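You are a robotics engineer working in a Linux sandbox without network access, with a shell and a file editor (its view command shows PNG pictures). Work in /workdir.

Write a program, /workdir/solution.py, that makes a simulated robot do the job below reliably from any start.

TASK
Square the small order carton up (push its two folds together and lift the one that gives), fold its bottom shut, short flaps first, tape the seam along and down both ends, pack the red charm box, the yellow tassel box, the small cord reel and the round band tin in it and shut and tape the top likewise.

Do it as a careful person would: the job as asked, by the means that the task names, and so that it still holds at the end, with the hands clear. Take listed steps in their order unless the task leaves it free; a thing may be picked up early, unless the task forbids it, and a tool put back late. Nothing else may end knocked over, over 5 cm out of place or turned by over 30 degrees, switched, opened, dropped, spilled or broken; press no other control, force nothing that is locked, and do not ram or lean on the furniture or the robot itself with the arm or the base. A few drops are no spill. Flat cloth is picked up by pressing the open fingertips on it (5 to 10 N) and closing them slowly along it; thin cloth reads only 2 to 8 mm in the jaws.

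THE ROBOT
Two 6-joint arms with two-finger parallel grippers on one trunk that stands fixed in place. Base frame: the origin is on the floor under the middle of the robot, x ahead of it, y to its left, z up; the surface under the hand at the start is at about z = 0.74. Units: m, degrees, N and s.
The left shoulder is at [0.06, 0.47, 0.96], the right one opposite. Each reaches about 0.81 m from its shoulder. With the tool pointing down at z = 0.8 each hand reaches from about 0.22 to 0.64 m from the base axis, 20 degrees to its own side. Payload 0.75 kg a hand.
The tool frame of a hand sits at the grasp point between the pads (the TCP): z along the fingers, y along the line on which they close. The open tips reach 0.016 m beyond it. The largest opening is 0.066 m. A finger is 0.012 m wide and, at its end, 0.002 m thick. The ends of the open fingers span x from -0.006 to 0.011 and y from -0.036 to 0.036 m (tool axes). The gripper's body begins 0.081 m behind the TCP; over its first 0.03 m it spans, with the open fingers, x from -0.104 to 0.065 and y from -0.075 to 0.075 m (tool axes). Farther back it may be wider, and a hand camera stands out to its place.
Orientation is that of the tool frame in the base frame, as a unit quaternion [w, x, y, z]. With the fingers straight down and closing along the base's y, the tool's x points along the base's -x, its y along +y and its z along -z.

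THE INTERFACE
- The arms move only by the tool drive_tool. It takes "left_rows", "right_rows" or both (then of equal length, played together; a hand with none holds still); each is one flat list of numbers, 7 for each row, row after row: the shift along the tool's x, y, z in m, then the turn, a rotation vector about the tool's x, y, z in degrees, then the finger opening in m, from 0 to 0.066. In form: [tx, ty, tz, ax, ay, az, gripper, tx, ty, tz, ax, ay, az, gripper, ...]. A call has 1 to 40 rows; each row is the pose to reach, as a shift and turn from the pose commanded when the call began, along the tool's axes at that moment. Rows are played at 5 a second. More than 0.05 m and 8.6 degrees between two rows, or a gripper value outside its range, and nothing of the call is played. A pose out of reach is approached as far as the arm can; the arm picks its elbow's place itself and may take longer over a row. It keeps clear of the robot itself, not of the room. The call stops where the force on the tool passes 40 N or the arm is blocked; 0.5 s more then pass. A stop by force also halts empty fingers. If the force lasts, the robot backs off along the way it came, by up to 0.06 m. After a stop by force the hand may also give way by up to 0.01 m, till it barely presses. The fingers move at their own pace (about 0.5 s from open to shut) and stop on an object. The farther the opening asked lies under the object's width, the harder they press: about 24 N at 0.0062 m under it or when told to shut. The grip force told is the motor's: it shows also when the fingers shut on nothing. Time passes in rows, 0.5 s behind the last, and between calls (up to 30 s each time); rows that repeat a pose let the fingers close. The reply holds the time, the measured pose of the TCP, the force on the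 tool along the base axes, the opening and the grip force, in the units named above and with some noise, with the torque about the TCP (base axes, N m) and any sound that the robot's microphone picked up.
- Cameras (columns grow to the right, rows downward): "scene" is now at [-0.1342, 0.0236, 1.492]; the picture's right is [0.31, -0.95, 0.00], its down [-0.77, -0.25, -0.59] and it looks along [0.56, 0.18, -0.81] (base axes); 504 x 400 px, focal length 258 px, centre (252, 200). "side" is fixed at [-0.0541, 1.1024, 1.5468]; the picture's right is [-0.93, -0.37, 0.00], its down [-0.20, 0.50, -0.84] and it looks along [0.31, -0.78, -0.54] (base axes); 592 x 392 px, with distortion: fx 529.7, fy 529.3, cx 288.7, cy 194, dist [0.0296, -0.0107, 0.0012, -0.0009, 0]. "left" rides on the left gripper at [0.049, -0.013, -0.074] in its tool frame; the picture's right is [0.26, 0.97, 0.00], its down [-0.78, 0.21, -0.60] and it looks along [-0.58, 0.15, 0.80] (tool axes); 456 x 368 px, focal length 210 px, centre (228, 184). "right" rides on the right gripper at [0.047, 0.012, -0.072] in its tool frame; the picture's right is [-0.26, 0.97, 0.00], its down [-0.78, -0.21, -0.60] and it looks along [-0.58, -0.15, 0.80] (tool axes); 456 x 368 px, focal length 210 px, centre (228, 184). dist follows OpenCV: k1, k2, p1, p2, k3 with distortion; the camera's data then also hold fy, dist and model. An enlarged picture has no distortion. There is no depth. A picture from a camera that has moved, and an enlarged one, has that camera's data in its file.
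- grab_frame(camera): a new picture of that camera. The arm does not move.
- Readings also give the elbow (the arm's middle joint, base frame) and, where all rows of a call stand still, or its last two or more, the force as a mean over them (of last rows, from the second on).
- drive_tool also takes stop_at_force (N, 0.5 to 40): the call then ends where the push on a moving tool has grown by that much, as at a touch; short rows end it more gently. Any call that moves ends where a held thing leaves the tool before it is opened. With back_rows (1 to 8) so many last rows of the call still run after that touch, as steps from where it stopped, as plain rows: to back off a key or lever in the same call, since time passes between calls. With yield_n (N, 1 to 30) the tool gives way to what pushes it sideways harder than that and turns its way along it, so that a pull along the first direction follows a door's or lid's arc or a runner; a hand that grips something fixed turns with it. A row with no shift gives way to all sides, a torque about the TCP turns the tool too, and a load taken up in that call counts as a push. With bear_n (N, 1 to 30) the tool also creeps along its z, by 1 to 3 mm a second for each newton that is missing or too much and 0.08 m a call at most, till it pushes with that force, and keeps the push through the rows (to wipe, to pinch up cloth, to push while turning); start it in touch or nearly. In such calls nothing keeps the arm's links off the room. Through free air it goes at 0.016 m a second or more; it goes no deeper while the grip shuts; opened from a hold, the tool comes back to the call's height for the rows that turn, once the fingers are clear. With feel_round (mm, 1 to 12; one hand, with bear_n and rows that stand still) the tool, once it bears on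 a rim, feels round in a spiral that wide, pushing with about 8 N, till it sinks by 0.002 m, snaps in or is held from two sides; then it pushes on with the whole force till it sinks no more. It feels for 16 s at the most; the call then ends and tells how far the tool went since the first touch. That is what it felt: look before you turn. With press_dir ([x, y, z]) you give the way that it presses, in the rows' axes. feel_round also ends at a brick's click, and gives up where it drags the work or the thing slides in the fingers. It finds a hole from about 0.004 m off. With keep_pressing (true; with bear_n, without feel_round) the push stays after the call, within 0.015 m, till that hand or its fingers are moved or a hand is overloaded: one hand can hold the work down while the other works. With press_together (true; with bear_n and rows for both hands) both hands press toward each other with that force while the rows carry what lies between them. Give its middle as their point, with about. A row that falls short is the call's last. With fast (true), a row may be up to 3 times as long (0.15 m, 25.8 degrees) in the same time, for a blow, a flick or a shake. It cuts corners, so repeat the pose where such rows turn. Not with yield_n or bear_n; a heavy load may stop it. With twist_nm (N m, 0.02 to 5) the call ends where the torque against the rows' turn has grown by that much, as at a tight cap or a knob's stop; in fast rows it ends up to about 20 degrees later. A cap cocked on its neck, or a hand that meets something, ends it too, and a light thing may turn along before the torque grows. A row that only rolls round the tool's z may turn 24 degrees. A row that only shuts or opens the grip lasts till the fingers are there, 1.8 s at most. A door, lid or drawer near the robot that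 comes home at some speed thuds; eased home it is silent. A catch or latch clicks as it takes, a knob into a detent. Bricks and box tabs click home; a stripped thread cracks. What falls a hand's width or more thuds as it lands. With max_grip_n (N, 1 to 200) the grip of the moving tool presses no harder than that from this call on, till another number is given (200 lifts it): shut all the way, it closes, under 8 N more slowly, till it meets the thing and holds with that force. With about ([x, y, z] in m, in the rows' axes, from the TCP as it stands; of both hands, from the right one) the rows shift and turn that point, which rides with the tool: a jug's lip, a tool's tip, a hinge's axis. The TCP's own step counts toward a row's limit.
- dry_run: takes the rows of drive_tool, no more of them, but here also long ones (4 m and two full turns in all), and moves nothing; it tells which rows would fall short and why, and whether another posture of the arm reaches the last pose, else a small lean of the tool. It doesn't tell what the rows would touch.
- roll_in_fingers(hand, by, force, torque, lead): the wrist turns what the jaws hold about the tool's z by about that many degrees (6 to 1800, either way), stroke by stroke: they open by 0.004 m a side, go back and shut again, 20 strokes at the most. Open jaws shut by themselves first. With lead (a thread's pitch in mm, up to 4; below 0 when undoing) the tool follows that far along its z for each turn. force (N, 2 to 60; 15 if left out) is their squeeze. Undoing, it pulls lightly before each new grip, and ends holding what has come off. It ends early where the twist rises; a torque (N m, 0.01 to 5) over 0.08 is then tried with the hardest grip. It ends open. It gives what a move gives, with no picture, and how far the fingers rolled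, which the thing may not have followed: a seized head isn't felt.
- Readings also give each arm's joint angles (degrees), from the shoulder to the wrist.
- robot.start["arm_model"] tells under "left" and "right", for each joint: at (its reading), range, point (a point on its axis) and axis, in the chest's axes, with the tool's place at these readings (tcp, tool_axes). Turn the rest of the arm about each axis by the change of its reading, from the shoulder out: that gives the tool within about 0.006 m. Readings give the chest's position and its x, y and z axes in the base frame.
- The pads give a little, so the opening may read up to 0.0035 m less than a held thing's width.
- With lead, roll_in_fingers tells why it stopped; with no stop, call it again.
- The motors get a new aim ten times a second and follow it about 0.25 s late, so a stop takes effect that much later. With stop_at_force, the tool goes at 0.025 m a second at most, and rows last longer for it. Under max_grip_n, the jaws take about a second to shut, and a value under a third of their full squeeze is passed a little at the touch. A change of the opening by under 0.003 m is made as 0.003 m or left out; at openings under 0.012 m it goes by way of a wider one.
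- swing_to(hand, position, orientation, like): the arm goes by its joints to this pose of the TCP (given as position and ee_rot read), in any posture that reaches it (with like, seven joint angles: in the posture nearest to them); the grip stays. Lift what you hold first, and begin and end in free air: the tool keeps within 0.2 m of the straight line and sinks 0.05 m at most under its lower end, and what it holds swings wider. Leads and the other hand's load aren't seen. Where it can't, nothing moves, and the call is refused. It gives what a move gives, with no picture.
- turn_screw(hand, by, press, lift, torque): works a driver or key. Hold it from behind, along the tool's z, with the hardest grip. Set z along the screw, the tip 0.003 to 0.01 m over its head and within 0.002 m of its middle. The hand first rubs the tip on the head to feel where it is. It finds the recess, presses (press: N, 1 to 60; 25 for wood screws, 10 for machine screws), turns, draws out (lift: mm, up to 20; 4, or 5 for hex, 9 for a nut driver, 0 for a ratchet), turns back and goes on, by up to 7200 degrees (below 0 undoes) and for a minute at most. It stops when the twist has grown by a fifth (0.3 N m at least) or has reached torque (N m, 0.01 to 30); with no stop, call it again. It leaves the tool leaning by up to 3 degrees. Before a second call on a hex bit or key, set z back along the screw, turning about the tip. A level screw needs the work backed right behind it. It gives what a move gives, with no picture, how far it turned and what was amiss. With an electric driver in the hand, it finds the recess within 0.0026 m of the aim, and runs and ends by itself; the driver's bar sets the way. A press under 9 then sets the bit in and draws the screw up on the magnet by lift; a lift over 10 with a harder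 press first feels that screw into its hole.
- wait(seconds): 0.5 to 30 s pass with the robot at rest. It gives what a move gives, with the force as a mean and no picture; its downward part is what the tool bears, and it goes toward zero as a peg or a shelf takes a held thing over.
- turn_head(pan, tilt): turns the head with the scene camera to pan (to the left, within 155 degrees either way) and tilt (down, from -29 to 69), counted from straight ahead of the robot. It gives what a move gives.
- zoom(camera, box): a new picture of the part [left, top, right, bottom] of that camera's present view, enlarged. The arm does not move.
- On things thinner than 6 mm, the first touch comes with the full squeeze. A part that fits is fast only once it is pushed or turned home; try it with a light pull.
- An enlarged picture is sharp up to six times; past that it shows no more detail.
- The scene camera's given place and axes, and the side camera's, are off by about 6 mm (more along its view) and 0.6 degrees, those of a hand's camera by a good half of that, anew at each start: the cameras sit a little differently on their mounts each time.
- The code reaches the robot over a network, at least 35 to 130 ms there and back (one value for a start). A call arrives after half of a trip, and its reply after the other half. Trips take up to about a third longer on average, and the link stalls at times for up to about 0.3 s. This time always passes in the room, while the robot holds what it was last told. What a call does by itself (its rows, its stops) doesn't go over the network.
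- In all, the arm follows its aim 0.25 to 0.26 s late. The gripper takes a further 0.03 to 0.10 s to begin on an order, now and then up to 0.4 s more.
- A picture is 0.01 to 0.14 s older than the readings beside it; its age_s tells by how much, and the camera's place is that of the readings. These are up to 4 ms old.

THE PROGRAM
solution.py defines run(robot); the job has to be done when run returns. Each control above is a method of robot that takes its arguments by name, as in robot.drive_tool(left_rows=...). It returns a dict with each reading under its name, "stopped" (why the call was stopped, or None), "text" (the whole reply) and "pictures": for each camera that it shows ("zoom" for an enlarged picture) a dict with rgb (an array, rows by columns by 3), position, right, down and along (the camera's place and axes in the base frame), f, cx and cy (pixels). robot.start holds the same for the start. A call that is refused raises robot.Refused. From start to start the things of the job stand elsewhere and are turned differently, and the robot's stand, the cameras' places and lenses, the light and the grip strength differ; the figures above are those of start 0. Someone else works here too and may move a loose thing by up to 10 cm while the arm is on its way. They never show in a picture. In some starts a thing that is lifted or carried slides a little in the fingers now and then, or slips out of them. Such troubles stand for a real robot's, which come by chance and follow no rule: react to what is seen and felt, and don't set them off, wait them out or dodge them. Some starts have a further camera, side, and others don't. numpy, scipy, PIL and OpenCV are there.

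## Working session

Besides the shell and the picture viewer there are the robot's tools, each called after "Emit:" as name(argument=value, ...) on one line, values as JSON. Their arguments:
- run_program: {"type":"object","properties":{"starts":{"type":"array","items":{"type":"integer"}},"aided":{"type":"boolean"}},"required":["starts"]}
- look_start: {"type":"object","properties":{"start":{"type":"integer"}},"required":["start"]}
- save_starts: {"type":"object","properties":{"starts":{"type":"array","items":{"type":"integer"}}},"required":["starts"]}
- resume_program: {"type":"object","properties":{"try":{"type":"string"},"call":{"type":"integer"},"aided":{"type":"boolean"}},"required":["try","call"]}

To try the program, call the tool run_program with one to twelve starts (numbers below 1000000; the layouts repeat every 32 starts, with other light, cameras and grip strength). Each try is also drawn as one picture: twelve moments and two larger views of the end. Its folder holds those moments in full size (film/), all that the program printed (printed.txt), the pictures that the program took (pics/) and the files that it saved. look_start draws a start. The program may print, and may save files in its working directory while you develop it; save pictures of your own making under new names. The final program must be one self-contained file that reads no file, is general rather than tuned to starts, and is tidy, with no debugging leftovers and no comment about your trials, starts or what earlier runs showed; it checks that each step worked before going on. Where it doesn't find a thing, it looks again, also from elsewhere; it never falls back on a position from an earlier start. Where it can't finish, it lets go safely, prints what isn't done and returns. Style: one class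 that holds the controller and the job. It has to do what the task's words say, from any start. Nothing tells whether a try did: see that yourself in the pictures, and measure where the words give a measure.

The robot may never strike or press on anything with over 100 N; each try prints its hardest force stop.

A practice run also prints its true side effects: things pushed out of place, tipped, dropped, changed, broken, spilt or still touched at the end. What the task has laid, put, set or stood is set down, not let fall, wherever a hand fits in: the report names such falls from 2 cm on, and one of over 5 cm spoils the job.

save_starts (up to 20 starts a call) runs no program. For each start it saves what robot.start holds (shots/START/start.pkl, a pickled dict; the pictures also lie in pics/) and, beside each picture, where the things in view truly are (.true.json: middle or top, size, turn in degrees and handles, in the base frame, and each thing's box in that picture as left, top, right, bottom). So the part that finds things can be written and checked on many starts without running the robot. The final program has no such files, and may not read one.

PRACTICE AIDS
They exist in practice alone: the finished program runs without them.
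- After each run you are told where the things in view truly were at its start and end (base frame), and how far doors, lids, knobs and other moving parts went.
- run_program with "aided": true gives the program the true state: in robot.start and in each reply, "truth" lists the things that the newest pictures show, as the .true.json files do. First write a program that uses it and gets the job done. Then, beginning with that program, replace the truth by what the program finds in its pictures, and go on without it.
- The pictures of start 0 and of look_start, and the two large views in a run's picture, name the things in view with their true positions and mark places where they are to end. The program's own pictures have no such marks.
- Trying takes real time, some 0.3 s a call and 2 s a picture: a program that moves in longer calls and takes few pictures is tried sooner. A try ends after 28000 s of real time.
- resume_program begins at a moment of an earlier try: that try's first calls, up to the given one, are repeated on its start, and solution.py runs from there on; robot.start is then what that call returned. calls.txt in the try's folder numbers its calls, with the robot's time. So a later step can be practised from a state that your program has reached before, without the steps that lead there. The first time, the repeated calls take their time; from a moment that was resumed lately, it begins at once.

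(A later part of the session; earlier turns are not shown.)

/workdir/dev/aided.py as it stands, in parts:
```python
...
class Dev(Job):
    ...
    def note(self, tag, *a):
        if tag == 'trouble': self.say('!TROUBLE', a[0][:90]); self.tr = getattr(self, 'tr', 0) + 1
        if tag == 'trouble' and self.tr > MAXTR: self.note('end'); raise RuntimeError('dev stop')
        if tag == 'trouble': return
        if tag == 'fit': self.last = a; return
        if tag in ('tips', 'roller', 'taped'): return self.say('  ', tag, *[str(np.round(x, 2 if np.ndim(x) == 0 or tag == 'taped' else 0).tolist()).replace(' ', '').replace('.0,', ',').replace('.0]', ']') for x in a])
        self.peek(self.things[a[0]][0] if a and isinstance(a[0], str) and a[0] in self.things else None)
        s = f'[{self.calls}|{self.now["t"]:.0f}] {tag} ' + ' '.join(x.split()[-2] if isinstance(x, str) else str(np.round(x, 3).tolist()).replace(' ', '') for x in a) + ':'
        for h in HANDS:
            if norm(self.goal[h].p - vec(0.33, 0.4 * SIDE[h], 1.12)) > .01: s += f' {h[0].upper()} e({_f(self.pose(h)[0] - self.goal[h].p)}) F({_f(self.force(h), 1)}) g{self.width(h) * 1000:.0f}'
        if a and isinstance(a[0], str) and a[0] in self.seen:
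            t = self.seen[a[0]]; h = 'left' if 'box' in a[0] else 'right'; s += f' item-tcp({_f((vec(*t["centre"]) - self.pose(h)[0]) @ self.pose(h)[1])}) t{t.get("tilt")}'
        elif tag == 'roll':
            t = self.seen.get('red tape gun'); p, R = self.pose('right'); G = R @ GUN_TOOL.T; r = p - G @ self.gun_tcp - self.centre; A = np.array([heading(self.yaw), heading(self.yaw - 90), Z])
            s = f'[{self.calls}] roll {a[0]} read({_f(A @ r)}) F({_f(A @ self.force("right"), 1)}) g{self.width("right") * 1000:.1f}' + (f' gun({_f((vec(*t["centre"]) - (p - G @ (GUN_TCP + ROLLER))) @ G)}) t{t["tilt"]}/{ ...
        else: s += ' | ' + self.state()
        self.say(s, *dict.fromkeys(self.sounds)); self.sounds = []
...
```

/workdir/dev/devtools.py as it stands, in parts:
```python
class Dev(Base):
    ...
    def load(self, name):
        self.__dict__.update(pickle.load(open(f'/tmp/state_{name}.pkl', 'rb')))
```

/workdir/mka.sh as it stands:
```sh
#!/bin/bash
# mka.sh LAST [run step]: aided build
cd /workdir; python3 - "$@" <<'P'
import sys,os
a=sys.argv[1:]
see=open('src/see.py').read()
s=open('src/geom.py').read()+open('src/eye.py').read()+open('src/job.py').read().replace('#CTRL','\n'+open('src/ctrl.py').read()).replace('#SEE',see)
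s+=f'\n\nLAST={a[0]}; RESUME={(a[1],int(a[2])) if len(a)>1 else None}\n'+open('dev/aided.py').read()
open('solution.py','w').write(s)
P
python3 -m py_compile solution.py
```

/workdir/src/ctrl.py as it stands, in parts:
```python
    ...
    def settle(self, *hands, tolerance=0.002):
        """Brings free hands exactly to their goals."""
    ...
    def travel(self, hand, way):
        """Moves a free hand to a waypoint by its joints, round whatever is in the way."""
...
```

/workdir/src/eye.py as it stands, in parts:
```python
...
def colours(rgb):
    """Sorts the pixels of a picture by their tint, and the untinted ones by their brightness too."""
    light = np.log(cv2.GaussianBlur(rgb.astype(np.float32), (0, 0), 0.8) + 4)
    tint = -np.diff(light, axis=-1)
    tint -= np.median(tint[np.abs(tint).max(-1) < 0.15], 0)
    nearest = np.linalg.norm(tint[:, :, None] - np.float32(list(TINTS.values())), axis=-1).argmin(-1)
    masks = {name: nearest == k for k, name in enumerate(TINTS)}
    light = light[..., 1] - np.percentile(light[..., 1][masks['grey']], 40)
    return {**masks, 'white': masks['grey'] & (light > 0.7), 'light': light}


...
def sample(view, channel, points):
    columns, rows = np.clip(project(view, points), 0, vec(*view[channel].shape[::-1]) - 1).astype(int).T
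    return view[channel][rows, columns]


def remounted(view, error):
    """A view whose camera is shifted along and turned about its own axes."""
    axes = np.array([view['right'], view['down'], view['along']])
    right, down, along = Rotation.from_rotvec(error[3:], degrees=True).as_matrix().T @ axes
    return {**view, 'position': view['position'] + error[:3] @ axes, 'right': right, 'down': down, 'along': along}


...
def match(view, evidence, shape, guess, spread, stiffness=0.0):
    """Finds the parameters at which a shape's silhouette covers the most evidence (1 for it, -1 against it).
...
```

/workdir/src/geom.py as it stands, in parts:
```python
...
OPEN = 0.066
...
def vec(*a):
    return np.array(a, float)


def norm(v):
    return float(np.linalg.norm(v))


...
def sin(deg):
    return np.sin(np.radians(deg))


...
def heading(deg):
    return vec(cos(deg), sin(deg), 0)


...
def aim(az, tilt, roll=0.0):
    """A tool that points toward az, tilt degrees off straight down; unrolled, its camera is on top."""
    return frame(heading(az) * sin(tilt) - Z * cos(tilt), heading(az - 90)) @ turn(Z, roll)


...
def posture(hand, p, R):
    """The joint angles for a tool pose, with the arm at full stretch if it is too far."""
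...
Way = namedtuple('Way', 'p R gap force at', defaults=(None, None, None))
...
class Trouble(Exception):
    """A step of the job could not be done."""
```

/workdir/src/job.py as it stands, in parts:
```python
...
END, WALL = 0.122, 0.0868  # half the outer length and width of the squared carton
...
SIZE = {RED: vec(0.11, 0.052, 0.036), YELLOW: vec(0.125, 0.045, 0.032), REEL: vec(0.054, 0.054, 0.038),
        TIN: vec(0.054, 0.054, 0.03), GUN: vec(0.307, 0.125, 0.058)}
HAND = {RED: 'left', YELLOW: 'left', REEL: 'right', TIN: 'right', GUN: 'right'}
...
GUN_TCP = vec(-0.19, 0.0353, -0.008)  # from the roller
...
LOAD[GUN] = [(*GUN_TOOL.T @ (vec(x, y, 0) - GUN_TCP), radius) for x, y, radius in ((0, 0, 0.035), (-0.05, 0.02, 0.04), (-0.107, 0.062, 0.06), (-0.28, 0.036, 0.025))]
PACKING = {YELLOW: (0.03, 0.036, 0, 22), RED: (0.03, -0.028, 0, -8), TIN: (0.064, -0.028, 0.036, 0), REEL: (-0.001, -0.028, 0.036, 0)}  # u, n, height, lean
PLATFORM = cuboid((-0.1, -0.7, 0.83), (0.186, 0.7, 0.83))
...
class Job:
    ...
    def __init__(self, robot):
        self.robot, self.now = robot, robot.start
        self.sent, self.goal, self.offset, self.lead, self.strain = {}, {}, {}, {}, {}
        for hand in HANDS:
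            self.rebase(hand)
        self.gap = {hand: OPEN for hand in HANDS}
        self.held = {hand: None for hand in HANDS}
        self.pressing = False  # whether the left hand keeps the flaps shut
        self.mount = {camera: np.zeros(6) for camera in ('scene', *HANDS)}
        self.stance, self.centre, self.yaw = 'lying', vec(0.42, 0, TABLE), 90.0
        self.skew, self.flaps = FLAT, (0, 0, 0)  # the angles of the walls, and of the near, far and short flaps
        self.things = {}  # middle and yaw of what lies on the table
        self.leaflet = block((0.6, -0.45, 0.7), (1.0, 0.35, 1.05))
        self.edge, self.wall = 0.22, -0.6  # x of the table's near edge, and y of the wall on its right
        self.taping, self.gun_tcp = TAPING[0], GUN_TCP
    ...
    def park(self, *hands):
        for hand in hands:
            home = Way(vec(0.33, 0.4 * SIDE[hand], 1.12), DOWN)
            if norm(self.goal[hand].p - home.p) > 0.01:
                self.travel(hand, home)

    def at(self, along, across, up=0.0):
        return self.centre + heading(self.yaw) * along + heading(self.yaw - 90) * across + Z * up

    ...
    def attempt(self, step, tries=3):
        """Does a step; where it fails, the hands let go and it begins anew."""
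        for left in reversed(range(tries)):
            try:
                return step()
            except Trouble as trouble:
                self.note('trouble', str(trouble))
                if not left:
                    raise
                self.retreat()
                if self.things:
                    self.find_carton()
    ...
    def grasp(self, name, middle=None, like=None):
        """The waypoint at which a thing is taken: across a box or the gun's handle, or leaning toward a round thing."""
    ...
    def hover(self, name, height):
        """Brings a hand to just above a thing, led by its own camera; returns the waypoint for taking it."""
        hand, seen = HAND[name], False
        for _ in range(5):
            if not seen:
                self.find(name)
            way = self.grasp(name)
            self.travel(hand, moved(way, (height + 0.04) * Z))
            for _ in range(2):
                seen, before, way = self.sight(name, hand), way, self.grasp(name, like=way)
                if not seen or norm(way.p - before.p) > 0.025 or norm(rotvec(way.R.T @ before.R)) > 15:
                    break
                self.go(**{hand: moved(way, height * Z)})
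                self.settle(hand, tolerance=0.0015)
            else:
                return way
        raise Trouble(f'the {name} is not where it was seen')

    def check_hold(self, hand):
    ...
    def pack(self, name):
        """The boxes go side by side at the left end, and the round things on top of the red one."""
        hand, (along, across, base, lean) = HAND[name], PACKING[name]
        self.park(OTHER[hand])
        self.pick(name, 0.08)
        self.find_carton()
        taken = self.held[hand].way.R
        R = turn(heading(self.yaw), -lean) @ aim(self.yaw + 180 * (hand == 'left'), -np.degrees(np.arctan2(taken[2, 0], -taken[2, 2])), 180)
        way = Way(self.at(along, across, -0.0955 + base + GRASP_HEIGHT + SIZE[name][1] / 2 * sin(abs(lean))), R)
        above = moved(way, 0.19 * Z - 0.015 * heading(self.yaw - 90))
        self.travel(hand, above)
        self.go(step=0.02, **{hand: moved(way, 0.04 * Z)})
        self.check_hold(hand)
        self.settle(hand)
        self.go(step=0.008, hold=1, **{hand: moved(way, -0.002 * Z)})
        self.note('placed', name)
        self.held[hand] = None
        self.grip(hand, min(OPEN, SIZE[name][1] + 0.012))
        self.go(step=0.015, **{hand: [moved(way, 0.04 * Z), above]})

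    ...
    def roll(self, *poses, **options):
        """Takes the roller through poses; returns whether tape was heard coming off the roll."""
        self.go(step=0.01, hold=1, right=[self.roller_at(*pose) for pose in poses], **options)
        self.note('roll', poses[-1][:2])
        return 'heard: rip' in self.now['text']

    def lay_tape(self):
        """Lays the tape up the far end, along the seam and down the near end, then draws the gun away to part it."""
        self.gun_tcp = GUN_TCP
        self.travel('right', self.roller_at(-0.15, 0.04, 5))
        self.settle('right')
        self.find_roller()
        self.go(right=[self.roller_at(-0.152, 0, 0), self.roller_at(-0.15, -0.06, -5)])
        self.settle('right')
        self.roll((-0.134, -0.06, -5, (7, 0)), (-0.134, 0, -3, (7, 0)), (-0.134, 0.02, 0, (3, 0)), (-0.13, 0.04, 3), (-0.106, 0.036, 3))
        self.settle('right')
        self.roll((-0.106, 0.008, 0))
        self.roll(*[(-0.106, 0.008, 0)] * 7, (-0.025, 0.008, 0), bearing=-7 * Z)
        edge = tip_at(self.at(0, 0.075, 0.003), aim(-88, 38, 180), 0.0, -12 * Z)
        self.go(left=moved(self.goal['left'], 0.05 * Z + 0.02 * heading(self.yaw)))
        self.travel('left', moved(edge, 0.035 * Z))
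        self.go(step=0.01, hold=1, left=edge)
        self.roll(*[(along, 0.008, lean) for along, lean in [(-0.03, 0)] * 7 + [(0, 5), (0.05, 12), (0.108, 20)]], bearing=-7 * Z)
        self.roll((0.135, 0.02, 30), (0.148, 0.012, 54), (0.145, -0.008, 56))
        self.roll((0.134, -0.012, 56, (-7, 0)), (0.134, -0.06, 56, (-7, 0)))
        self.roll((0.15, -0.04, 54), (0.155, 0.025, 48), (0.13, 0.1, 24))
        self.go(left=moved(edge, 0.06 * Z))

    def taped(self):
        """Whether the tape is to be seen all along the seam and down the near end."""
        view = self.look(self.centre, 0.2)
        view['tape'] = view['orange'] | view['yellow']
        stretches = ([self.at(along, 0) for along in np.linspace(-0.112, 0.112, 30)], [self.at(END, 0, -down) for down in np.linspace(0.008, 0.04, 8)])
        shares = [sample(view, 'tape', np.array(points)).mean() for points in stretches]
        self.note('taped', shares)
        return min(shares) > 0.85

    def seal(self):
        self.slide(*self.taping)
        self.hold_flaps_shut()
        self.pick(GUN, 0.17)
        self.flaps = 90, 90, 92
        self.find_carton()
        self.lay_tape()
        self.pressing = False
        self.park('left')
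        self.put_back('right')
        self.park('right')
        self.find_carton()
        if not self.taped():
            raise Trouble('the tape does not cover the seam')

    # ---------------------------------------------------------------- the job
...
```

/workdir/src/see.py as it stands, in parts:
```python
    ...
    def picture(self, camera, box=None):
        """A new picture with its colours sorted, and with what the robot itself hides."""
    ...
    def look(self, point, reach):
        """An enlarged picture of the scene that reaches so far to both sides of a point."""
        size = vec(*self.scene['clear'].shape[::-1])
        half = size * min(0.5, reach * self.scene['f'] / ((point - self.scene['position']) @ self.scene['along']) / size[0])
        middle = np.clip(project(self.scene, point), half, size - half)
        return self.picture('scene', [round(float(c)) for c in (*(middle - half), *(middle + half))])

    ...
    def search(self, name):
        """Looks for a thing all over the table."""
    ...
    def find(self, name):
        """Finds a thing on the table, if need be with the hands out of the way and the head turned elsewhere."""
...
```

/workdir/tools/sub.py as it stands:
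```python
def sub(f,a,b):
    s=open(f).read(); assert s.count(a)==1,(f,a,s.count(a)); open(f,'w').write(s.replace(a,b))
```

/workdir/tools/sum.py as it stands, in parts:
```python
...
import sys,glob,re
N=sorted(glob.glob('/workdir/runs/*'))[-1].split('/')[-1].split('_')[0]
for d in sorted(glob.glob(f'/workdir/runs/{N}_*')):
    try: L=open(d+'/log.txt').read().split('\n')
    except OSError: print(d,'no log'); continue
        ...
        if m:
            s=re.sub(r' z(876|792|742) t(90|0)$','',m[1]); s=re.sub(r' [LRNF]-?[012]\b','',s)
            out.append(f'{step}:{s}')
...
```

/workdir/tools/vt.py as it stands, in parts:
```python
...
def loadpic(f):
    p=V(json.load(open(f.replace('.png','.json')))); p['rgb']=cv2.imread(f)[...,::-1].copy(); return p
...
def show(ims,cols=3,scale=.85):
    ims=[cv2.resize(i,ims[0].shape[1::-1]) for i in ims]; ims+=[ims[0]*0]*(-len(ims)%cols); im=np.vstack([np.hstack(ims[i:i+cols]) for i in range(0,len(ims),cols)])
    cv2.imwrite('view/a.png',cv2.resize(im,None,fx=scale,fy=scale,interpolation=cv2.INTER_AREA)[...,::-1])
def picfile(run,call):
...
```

View /workdir/view/a.png

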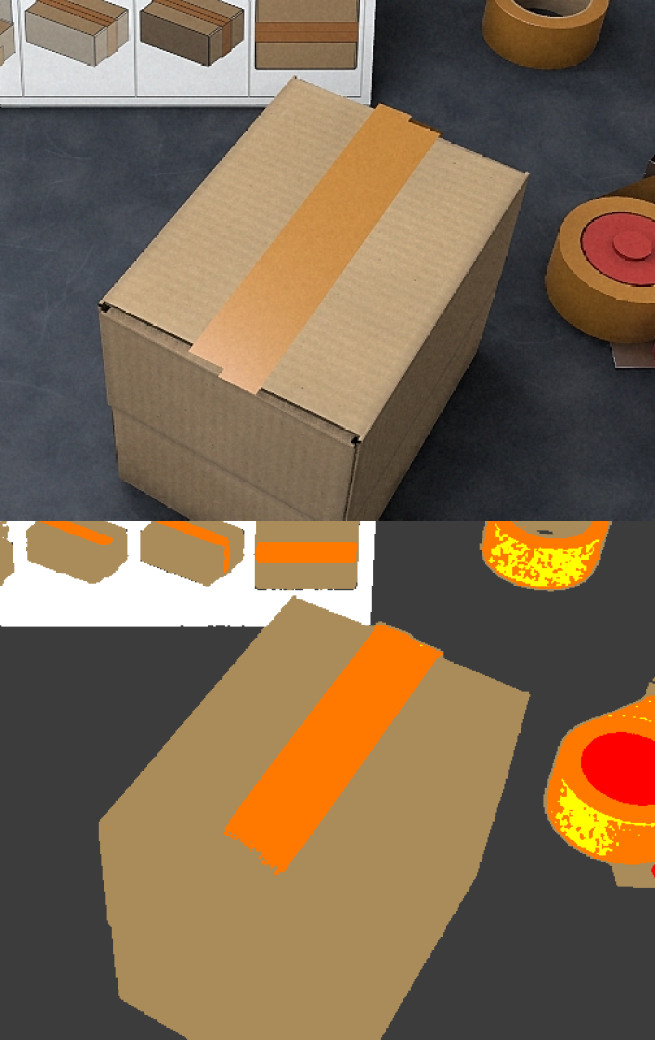

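```bash
cd /workdir && python3 - <<'E'
exec(open('tools/vt.py').read())
for run,c in (('070',236),('069',232)):
    v=loadpic(picfile(run,c)); C=vec(.389,-.083,.927); u,n=heading(149),heading(59)
    L=np.log(cv2.GaussianBlur(v['rgb'].astype(np.float32),(0,0),1.5)+4); v['L']=L
    def prof(pts):
        a=[sample(v,'L',pts+n*o) for o in (-.04,-.01,.01,.04)]
        d=np.array([a[1]-a[0],a[2]-a[3]])
        return np.round(np.linalg.norm(d,axis=-1).min(0)*100).astype(int), np.round((d[...,0]-d[...,1]).min(0)*100).astype(int)
    for x in prof(np.array([C+u*a for a in np.linspace(-.11,.11,23)])): print(x)
    for x in prof(np.array([C+u*.122-Z*a for a in np.linspace(.01,.07,13)])): print(x)
E
```

```text
Traceback (most recent call last):
  File "<stdin>", line 9, in <module>
  File "<stdin>", line 6, in prof
  File "<string>", line 32, in sample
ValueError: operands could not be broadcast together with shapes (23,2) () (3,) 
```

```bash
cd /workdir && sed -i "s/vec(\*view\[channel\].shape\[::-1\]) - 1)/vec(*view[channel].shape[1::-1]) - 1)/" src/eye.py && python3 - <<'E'
exec(open('tools/vt.py').read())
m=pickle.load(open('runs/070_start0/st7.pkl','rb'))['mount']['scene']
for run,c in (('070',236),('069',232)):
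    v=remounted(loadpic(picfile(run,c)),m); C=vec(.389,-.083,.927); u,n=heading(149),heading(59)
    L=np.log(cv2.GaussianBlur(v['rgb'].astype(np.float32),(0,0),1.5)+4); v['L']=L
    def prof(pts):
        a=[sample(v,'L',pts+n*o) for o in (-.04,-.01,.01,.04)]
        d=np.array([a[1]-a[0],a[2]-a[3]])
        return np.round(np.linalg.norm(d,axis=-1).min(0)*100).astype(int), np.round((d[...,0]-d[...,1]).min(0)*100).astype(int)
    for x in prof(np.array([C+u*a for a in np.linspace(-.11,.11,23)])): print(x)
    for x in prof(np.array([C+u*.122-Z*a for a in np.linspace(.01,.07,13)])): print(x)
E
```

```text
[61 57 60 60 58 54 56 55 58 53 51 51 47 46 41 39 38 32 26 23 18 14 14]
[20 19 21 20 20 20 19 19 20 20 19 19 18 18 17 17 16 16 14 13 12 11 10]
[1 3 3 5 3 2 1 4 2 1 4 4 6]
[ 0 -1 -1 -1 -1 -2  0  0  0  0 -1  0  0]
[43  1  1  2  1  2  1  2  0 11 56  1  1  2  1  6 37 31 29 22 17 14 16]
[16  0 -1  0 -1 -1 -1 -1  0  5 19  0 -1  0  0  3 16 15 14 13 12 12 10]
[40 60 59 57 55 56 59 58 55 50 31  5  4]
[20 22 21 21 21 20 21 21 20 18 13  2  0]
```

```bash
cd /workdir && python3 - <<'E'
exec(open('tools/sub.py').read())
s=open('src/job.py').read()
a=s.index('    def taped(self):'); b=s.index('    def seal(self):')
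s=s[:a]+'''    def tape_shows(self, view, points):
        """Whether the card is redder in part of a line across each of these points."""
        steps = np.outer(np.linspace(-0.055, 0.055, 34), heading(self.yaw - 90))
        lines = [sample(view, 'warmth', point + steps)[~sample(view, 'grey', point + steps)] for point in points]
        spreads = [np.ptp(np.percentile(line, (25, 80))) if len(line) > 20 else 0 for line in lines]
        self.note('taped', np.array(spreads) * 100)
        return min(spreads) > 0.045

    def check_tape(self):
        """The head looks at the seam and the near end, and the right hand at the far end."""
        depths = 0.012, 0.025, 0.038
        seam = [self.at(along, 0) for along in np.linspace(-0.108, 0.108, 10)]
        if not self.tape_shows(self.look(self.centre, 0.2), seam + [self.at(END, 0, -depth) for depth in depths]):
            raise Trouble('the tape does not cover the seam and the near end')
        self.travel('right', Way(self.at(-END - 0.05, 0, 0.03), aim(self.yaw, 8, 180), OPEN))
        view = self.picture('right')
        self.park('right')
        if not self.tape_shows(view, [self.at(-END, 0, -depth) for depth in depths[1:]]):
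            raise Trouble('the tape does not run down the far end')

'''+s[b:]
open('src/job.py','w').write(s)
sub('src/job.py',"""        if not self.taped():
            raise Trouble('the tape does not cover the seam')
""","""        self.check_tape()
""")
sub('src/eye.py',"'light': light}","'light': light, 'warmth': tint[..., 0]}")
sub('src/job.py',"""        self.roll((0.134, -0.012, 56, (-7, 0)), (0.134, -0.06, 56, (-7, 0)))
""","""        self.settle('right')
        self.roll((0.134, -0.012, 56, (-firmly, 0)), (0.134, -0.06, 56, (-firmly, 0)))
""")
sub('src/job.py',"(-0.134, -0.06, -5, (7, 0)), (-0.134, 0, -3, (7, 0))","(-0.134, -0.06, -5, (firmly, 0)), (-0.134, 0, -3, (firmly, 0))")
sub('src/job.py',"""        self.gun_tcp = GUN_TCP
        self.travel(""","""        self.gun_tcp, firmly = GUN_TCP, 8 + 1.5 * self.failures
        self.travel(""")
sub('src/job.py',"""        for left in reversed(range(tries)):""","""        for self.failures in range(tries):""")
sub('src/job.py',"""                if not left:
""","""                if self.failures == tries - 1:
""")
sub('src/job.py',"""        self.pressing = False  # whether""","""        self.failures = 0  # of the present step
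        self.pressing = False  # whether""")
sub('src/job.py','''        """Takes the roller through poses; returns whether tape was heard coming off the roll."""
''','')
sub('src/job.py',"""        return 'heard: rip' in self.now['text']
""","")
sub('dev/aided.py',"2 if np.ndim(x) == 0 or tag == 'taped' else 0","2 if np.ndim(x) == 0 else 0")
E
./mka.sh 99 068_start0 7; python3 - <<'E'
exec(open('/workdir/src/geom.py').read())
for yaw,z in ((148,.957),(139,.873)):
    p=vec(.385,-.085,z)-heading(yaw)*.172; print(posture('right',p,aim(yaw,8,180)).round(), aim(yaw,8,180).round(2))
E
```

```text
[  29.   52.   27.    7.  105. -117.] [[ 0.84 -0.53 -0.12]
 [-0.52 -0.85  0.07]
 [-0.14 -0.   -0.99]]
[  28.   43.   61.    8.   80. -112.] [[ 0.75 -0.66 -0.11]
 [-0.65 -0.75  0.09]
 [-0.14 -0.   -0.99]]
```

```bash
cd /workdir && sed -i 's/aim(self.yaw, 8, 180), OPEN))/aim(self.yaw, 0, 180), OPEN))/' src/job.py && ./mka.sh 99 068_start0 7 && cat > tools/lg.py <<'E'
"""lg.py [run] [from-step]: compact log"""
import sys,glob,re
N=sys.argv[1] if len(sys.argv)>1 and sys.argv[1]!='-' else sorted(glob.glob('/workdir/runs/*'))[-1].split('/')[-1].split('_')[0]
lo,hi=(int(sys.argv[2]) if len(sys.argv)>2 else 0),(int(sys.argv[3]) if len(sys.argv)>3 else 99)
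for d in sorted(glob.glob(f'/workdir/runs/{N}*')):
    step=0; print(d.split('/')[-1])
    for l in open(d+'/log.txt').read().split('\n'):
        if l.startswith('##'): step=int(l.split()[1]); l='#'+l.split()[1]+l.split()[-1]
        if not lo<=step<=hi: continue
        l=re.sub(r' z(876|792|742) t(90|0)','',l); l=re.sub(r'\|\d+\]',']',l); l=re.sub(r' +',' ',l).replace('-0,','0,').replace('-0)','0)').replace(', ',',')
        if ' roll ' in l: l=re.sub(r' t\d+/\d+ \| .*yaw\d+','',l).replace(' g21.8','')
        if re.match(r'\[\d+\] (thing|carton) ',l) and 'BAD' not in l:
            e=re.search(r'E\(([^)]*)\)',l)
            if not e or max(abs(int(x)) for x in e[1].split(','))<=(5 if 'carton' in l else 12):
                if 'thing' in l: continue
                l=re.sub(r'E\([^)]*\) ','',l); l=re.sub(r' \| \[(\d+).*',r' s\1',l)
        print(l[:190])
E
```

```text
(no output)
```

Emit:
resume_program(try="068_start0", call=179, aided=true)

```text
start 0: the program ran to its end; ended at 1034 s after 379 calls; force stops 0; side effects: none; picture: runs/071_start0/film.png
truly, at the start (base frame, m): small order carton middle [0.432, 0.135, 0.742], turned -90.0 degrees; red charm box middle [0.384, 0.394, 0.758], turned -149.0 degrees; small order carton inside top [0.387, 0.135, 0.828], turned -90.0 degrees; yellow tassel box middle [0.562, 0.394, 0.756], turned 148.0 degrees; small cord reel middle [0.285, -0.196, 0.759], turned 19.0 degrees; round band tin middle [0.524, -0.213, 0.755], turned 101.0 degrees; small order carton left bottom flap middle [0.342, 0.17, 0.749], turned to 0.0 degrees (shut 90.0, open 0.0); small order carton left wall middle [0.432, 0.17, 0.749], turned to 2.0 degrees (shut 90.0, open 0.0); small order carton front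 bottom flap middle [0.338, 0.135, 0.742], turned to 0.0 degrees (shut 90.0, open 0.0); small order carton back bottom flap middle [0.338, -0.035, 0.752], turned to 0.0 degrees (shut 90.0, open 0.0); small order carton left top flap middle [0.522, 0.17, 0.749], turned to 0.0 degrees (shut 90.0, open 0.0); small order carton back wall middle [0.432, -0.035, 0.752], turned to 178.0 degrees (shut 90.0, open 0.0); small order carton front top flap middle [0.526, 0.135, 0.742], turned to 0.0 degrees (shut 90.0, open 0.0); small order carton back top flap middle [0.526, -0.035, 0.752], turned to 0.0 degrees (shut 90.0, open 0.0)
truly, at the end (base frame, m): small order carton middle [0.443, -0.015, 0.792], turned -36.0 degrees; red charm box middle [0.359, -0.103, 0.764], turned 143.0 degrees; yellow tassel box middle [0.393, -0.04, 0.763], turned -31.0 degrees; small cord reel middle [0.386, -0.12, 0.8], turned -154.0 degrees; red tape gun middle [0.458, -0.335, 0.769], turned -5.0 degrees; small order carton back top flap middle [0.37, -0.123, 0.843], turned to 90.2 degrees (shut 90.0, open 0.0); small order carton back wall middle [0.345, -0.158, 0.792], turned to 91.2 degrees (shut 90.0, open 0.0); small order carton right top flap middle [0.458, -0.133, 0.834], turned to 96.4 degrees (shut 90.0, open 0.0); small order carton right wall middle [0.493, -0.158, 0.792], turned to 88.8 degrees (shut 90.0, open 0.0)
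truly, parts that move: small order carton left bottom flap turns from 90 (shut) to 0 (open) degrees: 0 at the start, 0 to 96.4 on the way, 89.7 at the end; small order carton left wall turns from 90 (shut) to 0 (open) degrees: 2 at the start, 2 to 88.8 on the way, 88.8 at the end; small order carton front bottom flap turns from 90 (shut) to 0 (open) degrees: 0 at the start, 0 to 90.4 on the way, 90 at the end; small order carton back bottom flap turns from 90 (shut) to 0 (open) degrees: 0 at the start, 0 to 90.4 on the way, 90 at the end; small order carton left top flap turns from 90 (shut) to 0 (open) degrees: 0 at the start, 0 to 100 on the way, 90 at the end; small order carton back wall turns from 90 (shut) to 0 (open) degrees: 178 at the start, 91.2 to 178 on the way, 91.2 at the end; small order carton front top flap turns from 90 (shut) to 0 (open) degrees: 0 at the start, -2.8 to 90.3 on the way, 90.3 at the end; small order carton back top flap turns from 90 (shut) to 0 (open) degrees: 0 at the start, -77.9 to 90.4 on the way, 90.2 at the end
```

```bash
cd /workdir && python3 tools/lg.py
```

```text
071_start0
#7@179
[184] tent : L e(2,5,1) F(2,-2,9) g46 R e(-2,2,3) F(0,1,1) g0 | wall88 L96 N88 F89 R96 d(-1,-1) yaw148
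[196] at tape: L e(2,5,-1) F(2,-2,10) g46 R e(-4,-2,-2) F(0,0,1) g44 | wall88 L96 N90 F90 R96 d(0,0) yaw149
[199] gripped tape: L e(2,5,-1) F(2,-1,10) g46 R e(-4,-2,-3) F(-4,-3,6) g23 | wall88 L96 N90 F90 R96 d(0,0) yaw149
[201] carton 1% wall88 L96 N90 F90 R96 d(0,0) yaw149 s92
 roller [-5,4,-1] [0,-1,1] 0.09
 gun centre off -2,2,-1
[209] roll (-0.106,0.036) read(-111,1,39) F(-3,4,-2) gun(1,1,0) rip
[212] roll (-0.106,0.008) read(-104,7,20) F(-2,2,9) gun(0,1,1) rip
[214] roll (-0.025,0.008) read(-28,4,19) F(-2,2,5) gun(0,1,1) rip,rip
[219] roll (0.108,0.008) read(90,4,9) F(-2,-2,6) g22.6 gun(-4,5,3) rip,rip,rip
[221] roll (0.145,-0.008) read(163,0,-15) F(0,0,-3) gun(-1,1,1) rip
[225] roll (0.134,-0.06) read(138,12,-5) F(15,2,11) g22.0 gun(-6,3,3)
[227] roll (0.13,0.1) read(123,0,111) F(0,2,-5) g22.0 gun(-2,0,4) snap
[236] carton 2% N90 R96 F90 L96 d(-1,0) yaw149 s92
 taped [21,21,20,19,19,18,17,16,13,10,1,1,1]
!TROUBLE the tape does not cover the seam and the near end
[239] carton 2% N90 R96 L96 F90 d(-1,0) yaw149 s92
[245] tent : L e(-3,4,-1) F(-1,1,10) g46 | wall88 L96 N90 F90 R96 d(-1,-1) yaw149
[255] at tape: L e(-3,4,-1) F(-2,1,9) g46 R e(1,-2,0) F(0,1,1) g44 | wall88 L96 N90 F90 R96 d(-1,-1) yaw149
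[258] gripped tape: L e(-3,4,-1) F(-1,1,10) g46 R e(1,-1,0) F(-1,-2,5) g22 | wall88 L96 N90 F90 R96 d(-1,-1) yaw149
[260] carton 2% wall88 L96 N90 F90 R96 d(-1,-1) yaw149 s92
 roller [-8,6,-4] [-1,0,2] 0.09
 gun centre off -9,1,-3
[269] roll (-0.106,0.036) read(-106,5,35) F(-3,4,-2) gun(-6,0,-1) rip,rip
[273] roll (-0.106,0.008) read(-105,3,17) F(0,0,2) gun(-6,1,-1)
[275] roll (-0.025,0.008) read(-32,4,16) F(-1,3,5) gun(-6,0,0) rip,rip
[280] roll (0.108,0.008) read(97,2,13) F(-1,-1,4) gun(-8,3,0) rip,rip,rip
[282] roll (0.145,-0.008) read(158,-3,-16) F(1,0,-3) gun(-8,1,0) rip
[286] roll (0.134,-0.06) read(119,3,-42) F(7,0,-2) g23.6 gun(-5,-3,2) rip
[288] roll (0.13,0.1) read(125,1,107) F(0,1,-5) g23.2 gun(-4,-3,-1) snap
[297] carton 2% N90 R96 L96 F90 d(-3,-3) yaw150 s92
 taped [21,20,21,20,20,19,17,16,13,10,22,21,21]
 taped [22,21]
#8@303
[307] carton 2% wall88 R96 L96 N90 F90 d(-1,0) yaw150 s92
[312] clamped : L e(-5,2,-1) F(-12,10,1) g60 R e(4,-2,4) F(14,-2,0) g0 | wall88 R96 L96 N90 F90 d(3,-6) yaw151 z876 t89
[314] clamped : L e(-4,2,-1) F(-10,5,1) g60 R e(5,-2,6) F(13,-3,-1) g0 | wall88 R96 L96 N90 F90 d(3,-8) yaw151 z877 t89
[316] clamped : L e(-3,3,-2) F(-6,14,2) g60 R e(10,-7,12) F(6,-10,0) g0 | wall88 R96 L96 N90 F90 d(-3,-2) yaw103 z882 t90
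[319] carton 1% wall88 R96 L96 N90 F90 d(-4,-6) yaw100 s91
[323] carton 1% wall88 R96 L96 F90 N90 d(1,-1) yaw100 s91
[328] clamped : L e(0,2,-2) F(-4,12,1) g60 R e(-3,0,1) F(2,-10,1) g0 | wall88 R96 L96 F90 N90 d(4,-1) yaw102
[330] clamped : L e(-1,0,-5) F(1,7,-3) g60 R e(-4,-2,-2) F(1,-8,-2) g0 | wall88 L96 R96 N90 F90 d(2,-1) yaw101 z935 t91
[332] clamped : L e(0,-2,2) F(2,7,-2) g60 R e(5,-4,1) F(-1,-10,0) g0 | wall88 L96 R96 N90 F90 d(113,26) yaw103 z974 t90
[334] clamped : L e(-4,-1,4) F(1,6,0) g60 R e(3,-1,1) F(0,-8,-1) g0 | wall88 L96 R96 N90 N90 d(116,85) yaw103 z882 t1
[336] clamped : L e(0,0,1) F(-1,9,0) g60 R e(4,-4,0) F(3,-8,-2) g0 | wall88 R96 L94 F90 N90 d(100,176) yaw96 z944 t89
[338] clamped : L e(4,1,3) F(-1,10,1) g60 R e(1,-1,4) F(-2,-10,1) g0 | wall88 R-0 L0 F0 d(2,-24) yaw92 z800 t93
[341] carton 1% wall88 L0 R-0 F0 N1 d(1,-26) yaw93 s88
#9@341
[344] carton 1% wall88 F0 N1 L0 R-0 d(2,5) yaw93 s88
[347] flared : L e(5,4,0) F(-8,1,1) g66 R e(8,-2,2) F(4,2,5) g0 | wall88 N-74 F-3 L0 R-0 d(5,4) yaw92 z795 t91
[351] carton 1% wall88 F1 N-45 L0 R-0 d(11,16) yaw93 s88
#10@351
[365] at tassel: L e(-4,-1,-2) F(0,1,1) g66 item-tcp(3,-1,11) t0
[368] gripped tassel: L e(-4,0,-2) F(-1,0,2) g46 item-tcp(3,4,10) t0
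[370] carton 1% wall88 L0 F1 R-0 d(3,5) yaw93 s88
[377] placed tassel: L e(-1,0,2) F(0,0,0) g46 item-tcp(-6,-1,6) t32
 inside tassel(28,41,-80) y6 t3 wall88 F1 L0 N-45 R-0 d(3,5) yaw93
#11@380
[388] at charm: L e(0,0,1) F(1,0,1) g66 item-tcp(-2,-2,10) t0
[391] gripped charm: L e(0,1,0) F(-1,-1,3) g51 item-tcp(-2,-2,9) t0
[393] carton 1% wall88 L0 F1 R-0 d(3,5) yaw93 s88
[399] placed charm: L e(2,-3,2) F(0,0,1) g51 item-tcp(-8,-1,10) t6
 inside tassel(29,41,-80) y6 t3 charm(18,-30,-78) y-1 t3 wall88 N-45 L0 F1 R-0 d(3,5) yaw93
#12@402
[414] at band: R e(-1,-1,1) F(-2,0,2) g66 item-tcp(17,1,4) t0
[417] gripped band: R e(1,-1,0) F(-1,-1,1) g50 item-tcp(17,0,4) t0
[419] carton 1% R-0 F1 L0 d(3,5) yaw93 s88
[424] placed band: R e(1,2,3) F(0,0,4) g50 item-tcp(19,-1,4) t1
 inside tassel(29,40,-80) y6 t3 charm(18,-31,-78) y-1 t3 band(50,-27,-44) y88 t3 wall88 L0 N-45 F1 R-0 d(3,4) yaw93
#13@427
[438] at cord: R e(5,3,2) F(-2,-1,1) g66 item-tcp(12,-4,4) t0
[441] gripped cord: R e(7,5,2) F(0,1,2) g51 item-tcp(13,1,3) t0
[443] carton 5% wall88 L0 R-0 F1 d(3,4) yaw93 s88
[449] placed cord: R e(0,1,3) F(-1,-4,5) g50 item-tcp(16,0,3) t3
 inside tassel(28,41,-80) y6 t3 charm(19,-30,-78) y-1 t3 band(51,-27,-44) y88 t3 cord(-13,-27,-43) y63 t3 wall88 N-45 F1 R-0 L0 d(3,4) yaw93
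#14@452
[455] carton 7% wall88 R-0 L0 F1 N-45 d(3,4) yaw93 s88
[457] shorts in : L e(7,3,2) F(-2,3,4) g66 R e(12,-4,5) F(1,-4,4) g66 | wall88 L92 R85 F0 d(3,4) yaw93
 STOP 459 stopped in row 5 (right hand): the held thing left the tool; the commanded pose is now the measured 
[461] shorts bent : L e(7,2,1) F(0,0,2) g66 R e(1,1,2) F(-4,-5,6) g21 | wall88 R158 L92 F0 d(2,4) yaw93
[464] carton 6% wall88 L54 R97 F0 N-45 d(3,4) yaw93 s88
#15@464
[467] carton 6% wall88 N-45 L54 F0 R97 d(3,4) yaw93 s88
[469] held : L e(9,0,10) F(6,-3,2) g50 R e(3,-4,-4) F(1,-1,1) g0 | wall88 L100 N-45 F0 R97 d(3,4) yaw93
[471] near down : L e(7,0,10) F(3,0,3) g49 R e(4,-2,-2) F(0,-7,9) g0 | wall88 L100 N90 F0 R97 d(3,2) yaw94
[475] carton 0% wall88 N52 L86 F0 R97 d(3,2) yaw94 s88
#16@475
[478] carton 0% wall88 L86 R97 N52 F0 d(3,2) yaw94 s88
[483] clamped : L e(-1,7,1) F(-13,22,15) g59 R e(5,-14,-5) F(-2,-19,1) g0 | wall88 L86 R97 N56 F0 d(3,6) yaw95 z793 t90
[485] clamped : L e(16,16,2) F(-5,23,10) g60 R e(0,-5,-1) F(4,-10,0) g0 | wall88 L86 R97 N51 F0 d(-108,27) yaw91
[487] clamped : L e(13,7,2) F(-12,20,9) g58 R e(12,-24,0) F(9,-11,2) g0 | wall88 L86 R97 N52 F0 d(-11,6) yaw144 z799 t92
[490] carton 3% wall88 R96 L86 N52 F0 d(-4,5) yaw144 s90
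[493] carton 1% wall88 F0 N52 L86 R96 d(5,3) yaw144 s87
[495] far down : L e(13,6,1) F(-1,6,10) g0 R e(2,-1,1) F(-1,-1,0) g0 | wall89 F90 N52 L90 R96 d(3,4) yaw144
[498] carton 2% wall89 F53 N52 L88 R96 d(3,4) yaw144 s89
#17@498
[502] tent : L e(3,4,-1) F(1,-3,12) g47 R e(-2,-2,1) F(1,2,-1) g0 | wall89 L90 N90 F90 R96 d(2,2) yaw144
[512] at tape: L e(3,4,-1) F(2,-2,13) g47 R e(1,-1,4) F(-1,0,1) g44 | wall89 L90 N90 F90 R96 d(2,2) yaw144
[515] gripped tape: L e(3,4,-1) F(2,-2,12) g47 R e(1,-1,4) F(-1,-1,6) g22 | wall89 L90 N90 F90 R96 d(2,2) yaw144
[517] carton 2% wall89 L90 N90 F90 R96 d(2,2) yaw144 s90
 roller [-8,5,-11] [-1,1,1] 0.11
 gun centre off -8,1,-7
[526] roll (-0.106,0.036) read(-112,1,34) F(-2,4,-4) gun(-6,1,-8) rip,snap,rip
[530] roll (-0.106,0.008) read(-103,5,19) F(0,0,0) gun(-6,1,-8)
[532] roll (-0.025,0.008) read(-30,8,19) F(-1,2,4) gun(-6,0,-8) rip,rip,rip
[537] roll (0.108,0.008) read(97,7,14) F(-1,-1,4) gun(-7,3,-6) rip,rip,rip
[539] roll (0.145,-0.008) read(152,4,-9) F(0,0,-3) g21.6 gun(-7,2,-6) rip
[543] roll (0.134,-0.06) read(126,1,-43) F(7,1,-2) g23.2 gun(-4,-2,-6) rip,snap,rip
[545] roll (0.13,0.1) read(131,0,108) F(0,2,-6) g22.6 gun(-3,-2,-9) snap
[554] carton 3% N90 R96 d(0,4) yaw144 s89
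 taped [21,21,20,20,19,18,17,15,12,9,23,23,23]
 taped [22,22]
```

```bash
cd /workdir && grep -E "grab_frame|zoom" runs/071_start0/calls.txt | awk '$1>=296 && $1<304 || $1>=553' | cut -c1-30 | tr '\n' ';'; python3 - <<'E'
exec(open('tools/vt.py').read())
F=sorted(glob.glob('runs/071_start0/pics/*.png'),key=lambda f:int(f.split('/')[-1].split('_')[0]))
R=[i for i,f in enumerate(F) if 'right' in f and 'zoom' in F[i-1] and 'zoom' in F[i-2] and (i+1==len(F) or 'right' not in F[i+1])]
print([F[i] for i in R])
ims=[]
for i in R: ims+=[cv2.imread(F[j])[...,::-1] for j in (i-1,i)]
show(ims,4,.65)
E
```

```text
297 530.3 s zoom;298 530.8 s zoom;301 537.0 s grab_frame;554 1023.6 s zoom;555 1024.0 s zoom;557 1029.2 s grab_frame;['runs/071_start0/pics/345_right.png', 'runs/071_start0/pics/613_right.png']
```

View /workdir/view/a.png

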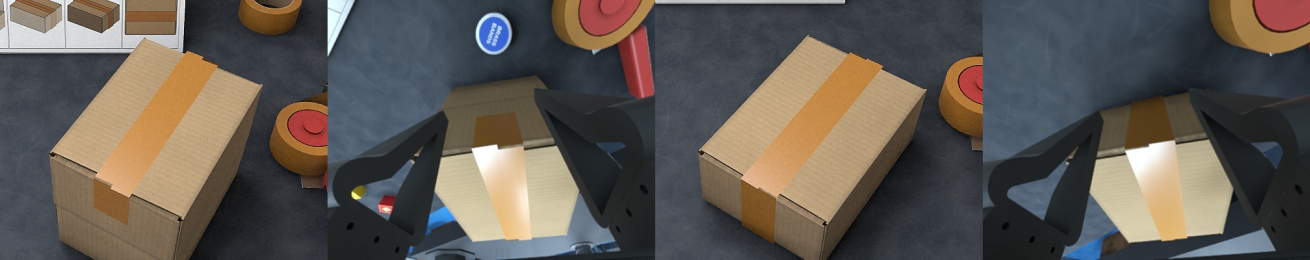

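```bash
cd /workdir && python3 - <<'E'
exec(open('tools/sub.py').read())
sub('src/job.py',"""        self.roll((0.135, 0.02, 30), (0.148, 0.012, 54), (0.145, -0.008, 56))
        self.settle('right')
        self.roll((0.134, -0.012, 56, (-firmly, 0)), (0.134, -0.06, 56, (-firmly, 0)))
""","""        self.roll((0.135, 0.02, 30), (0.148, 0.012, 54), (0.15, -0.025, 56))
        self.settle('right')
        self.roll(*[(0.134, up, 56, (-firmly, 0)) for up in (-0.025, -0.016, -0.07)])
""")
sub('src/job.py',"for depth in depths[1:]]","for depth in (0.02, 0.032)]")
sub('src/job.py',"""        depths = 0.012, 0.025, 0.038
""","")
sub('src/job.py',"for depth in depths]","for depth in (0.012, 0.025, 0.038)]")
sub('src/job.py',"""        hand, seen = HAND[name], False
        for _ in range(5):
            if not seen:
                self.find(name)
            way = self.grasp(name)
""","""        hand = HAND[name]
        for _ in range(5):
            self.find(name)
            middle, way = self.things[name][0], self.grasp(name)
""")
sub('src/job.py',"""            else:
                return way
""","""            else:
                self.miss[hand] = (middle - self.things[name][0]) @ way.R
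                return way
""")
sub('src/job.py',"""        self.failures = 0  #""","""        self.miss = {}  # how far, in its own axes, a hand was found to lie from where it reads
        self.failures = 0  #""")
sub('src/job.py',"+ SIZE[name][1] / 2 * sin(abs(lean))), R)","+ SIZE[name][1] / 2 * sin(abs(lean))) - R @ self.miss[hand] * (1, 1, 0), R)")
sub('src/job.py',"REEL: (-0.001,","REEL: (0.002,")
E
./mka.sh 99; cat > tools/sum.py <<'E'
"""sum.py [run]: short digest of a run's logs"""
import sys,glob,re
N=sys.argv[1] if len(sys.argv)>1 else sorted(glob.glob('/workdir/runs/*'))[-1].split('/')[-1].split('_')[0]
for d in sorted(glob.glob(f'/workdir/runs/{N}_*')):
    try: L=open(d+'/log.txt').read().split('\n')
    except OSError: print(d,'no log'); continue
    out=[]; step=''; ins=''; st=''
    for i,l in enumerate(L):
        l=re.sub(r' z(876|792|742) t(90|0)','',l).replace('-0,','0,').replace('-0)','0)')
        if l.startswith('##'):
            if st and step.split('@')[0] in('2','3','4','6','9','14','16'): out.append(step.split('@')[0]+':'+st)
            step=l.split()[1]+l.split()[-1]; st=''; continue
        m=re.match(r'\[(\d+)\]   carton (.*)',l)
        if m:
            e=re.search(r'E\(([^)]*)\)',l)
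            if 'BAD' in l or e and max(abs(int(x)) for x in e[1].split(','))>7: out.append(f'<{step} {m[1]} {m[2]}>')
            st=','.join(x.replace('wall','w') for x in sorted(set(re.findall(r'wall\d+|[LRNF]-?\d\d+',l)))) or st
        elif 'thing' in l and 'BAD' in l: out.append('<'+step+' '+re.sub(' +',' ',l)+'>')
        elif 'STOP' in l and 'held thing' not in l or 'TEXT' in l or 'FAILED' in l or l.startswith('!') and 'stopped in' not in l: out.append('\n  '+step+' '+l.strip()[:150]+'\n ')
        elif 'inside' in l: ins=re.sub(r' y-?\d+| t[0-4]\b','',l.split('wall')[0].strip())
        elif 'edge' in l or 'head ' in l: out.append(l.strip())
        elif 'aside' in l: out.append('aside'+l.split()[2])
    print(d.split('/')[-1],' '.join(out),'END',step,'\n ',ins)
E
```

```text
(no output)
```

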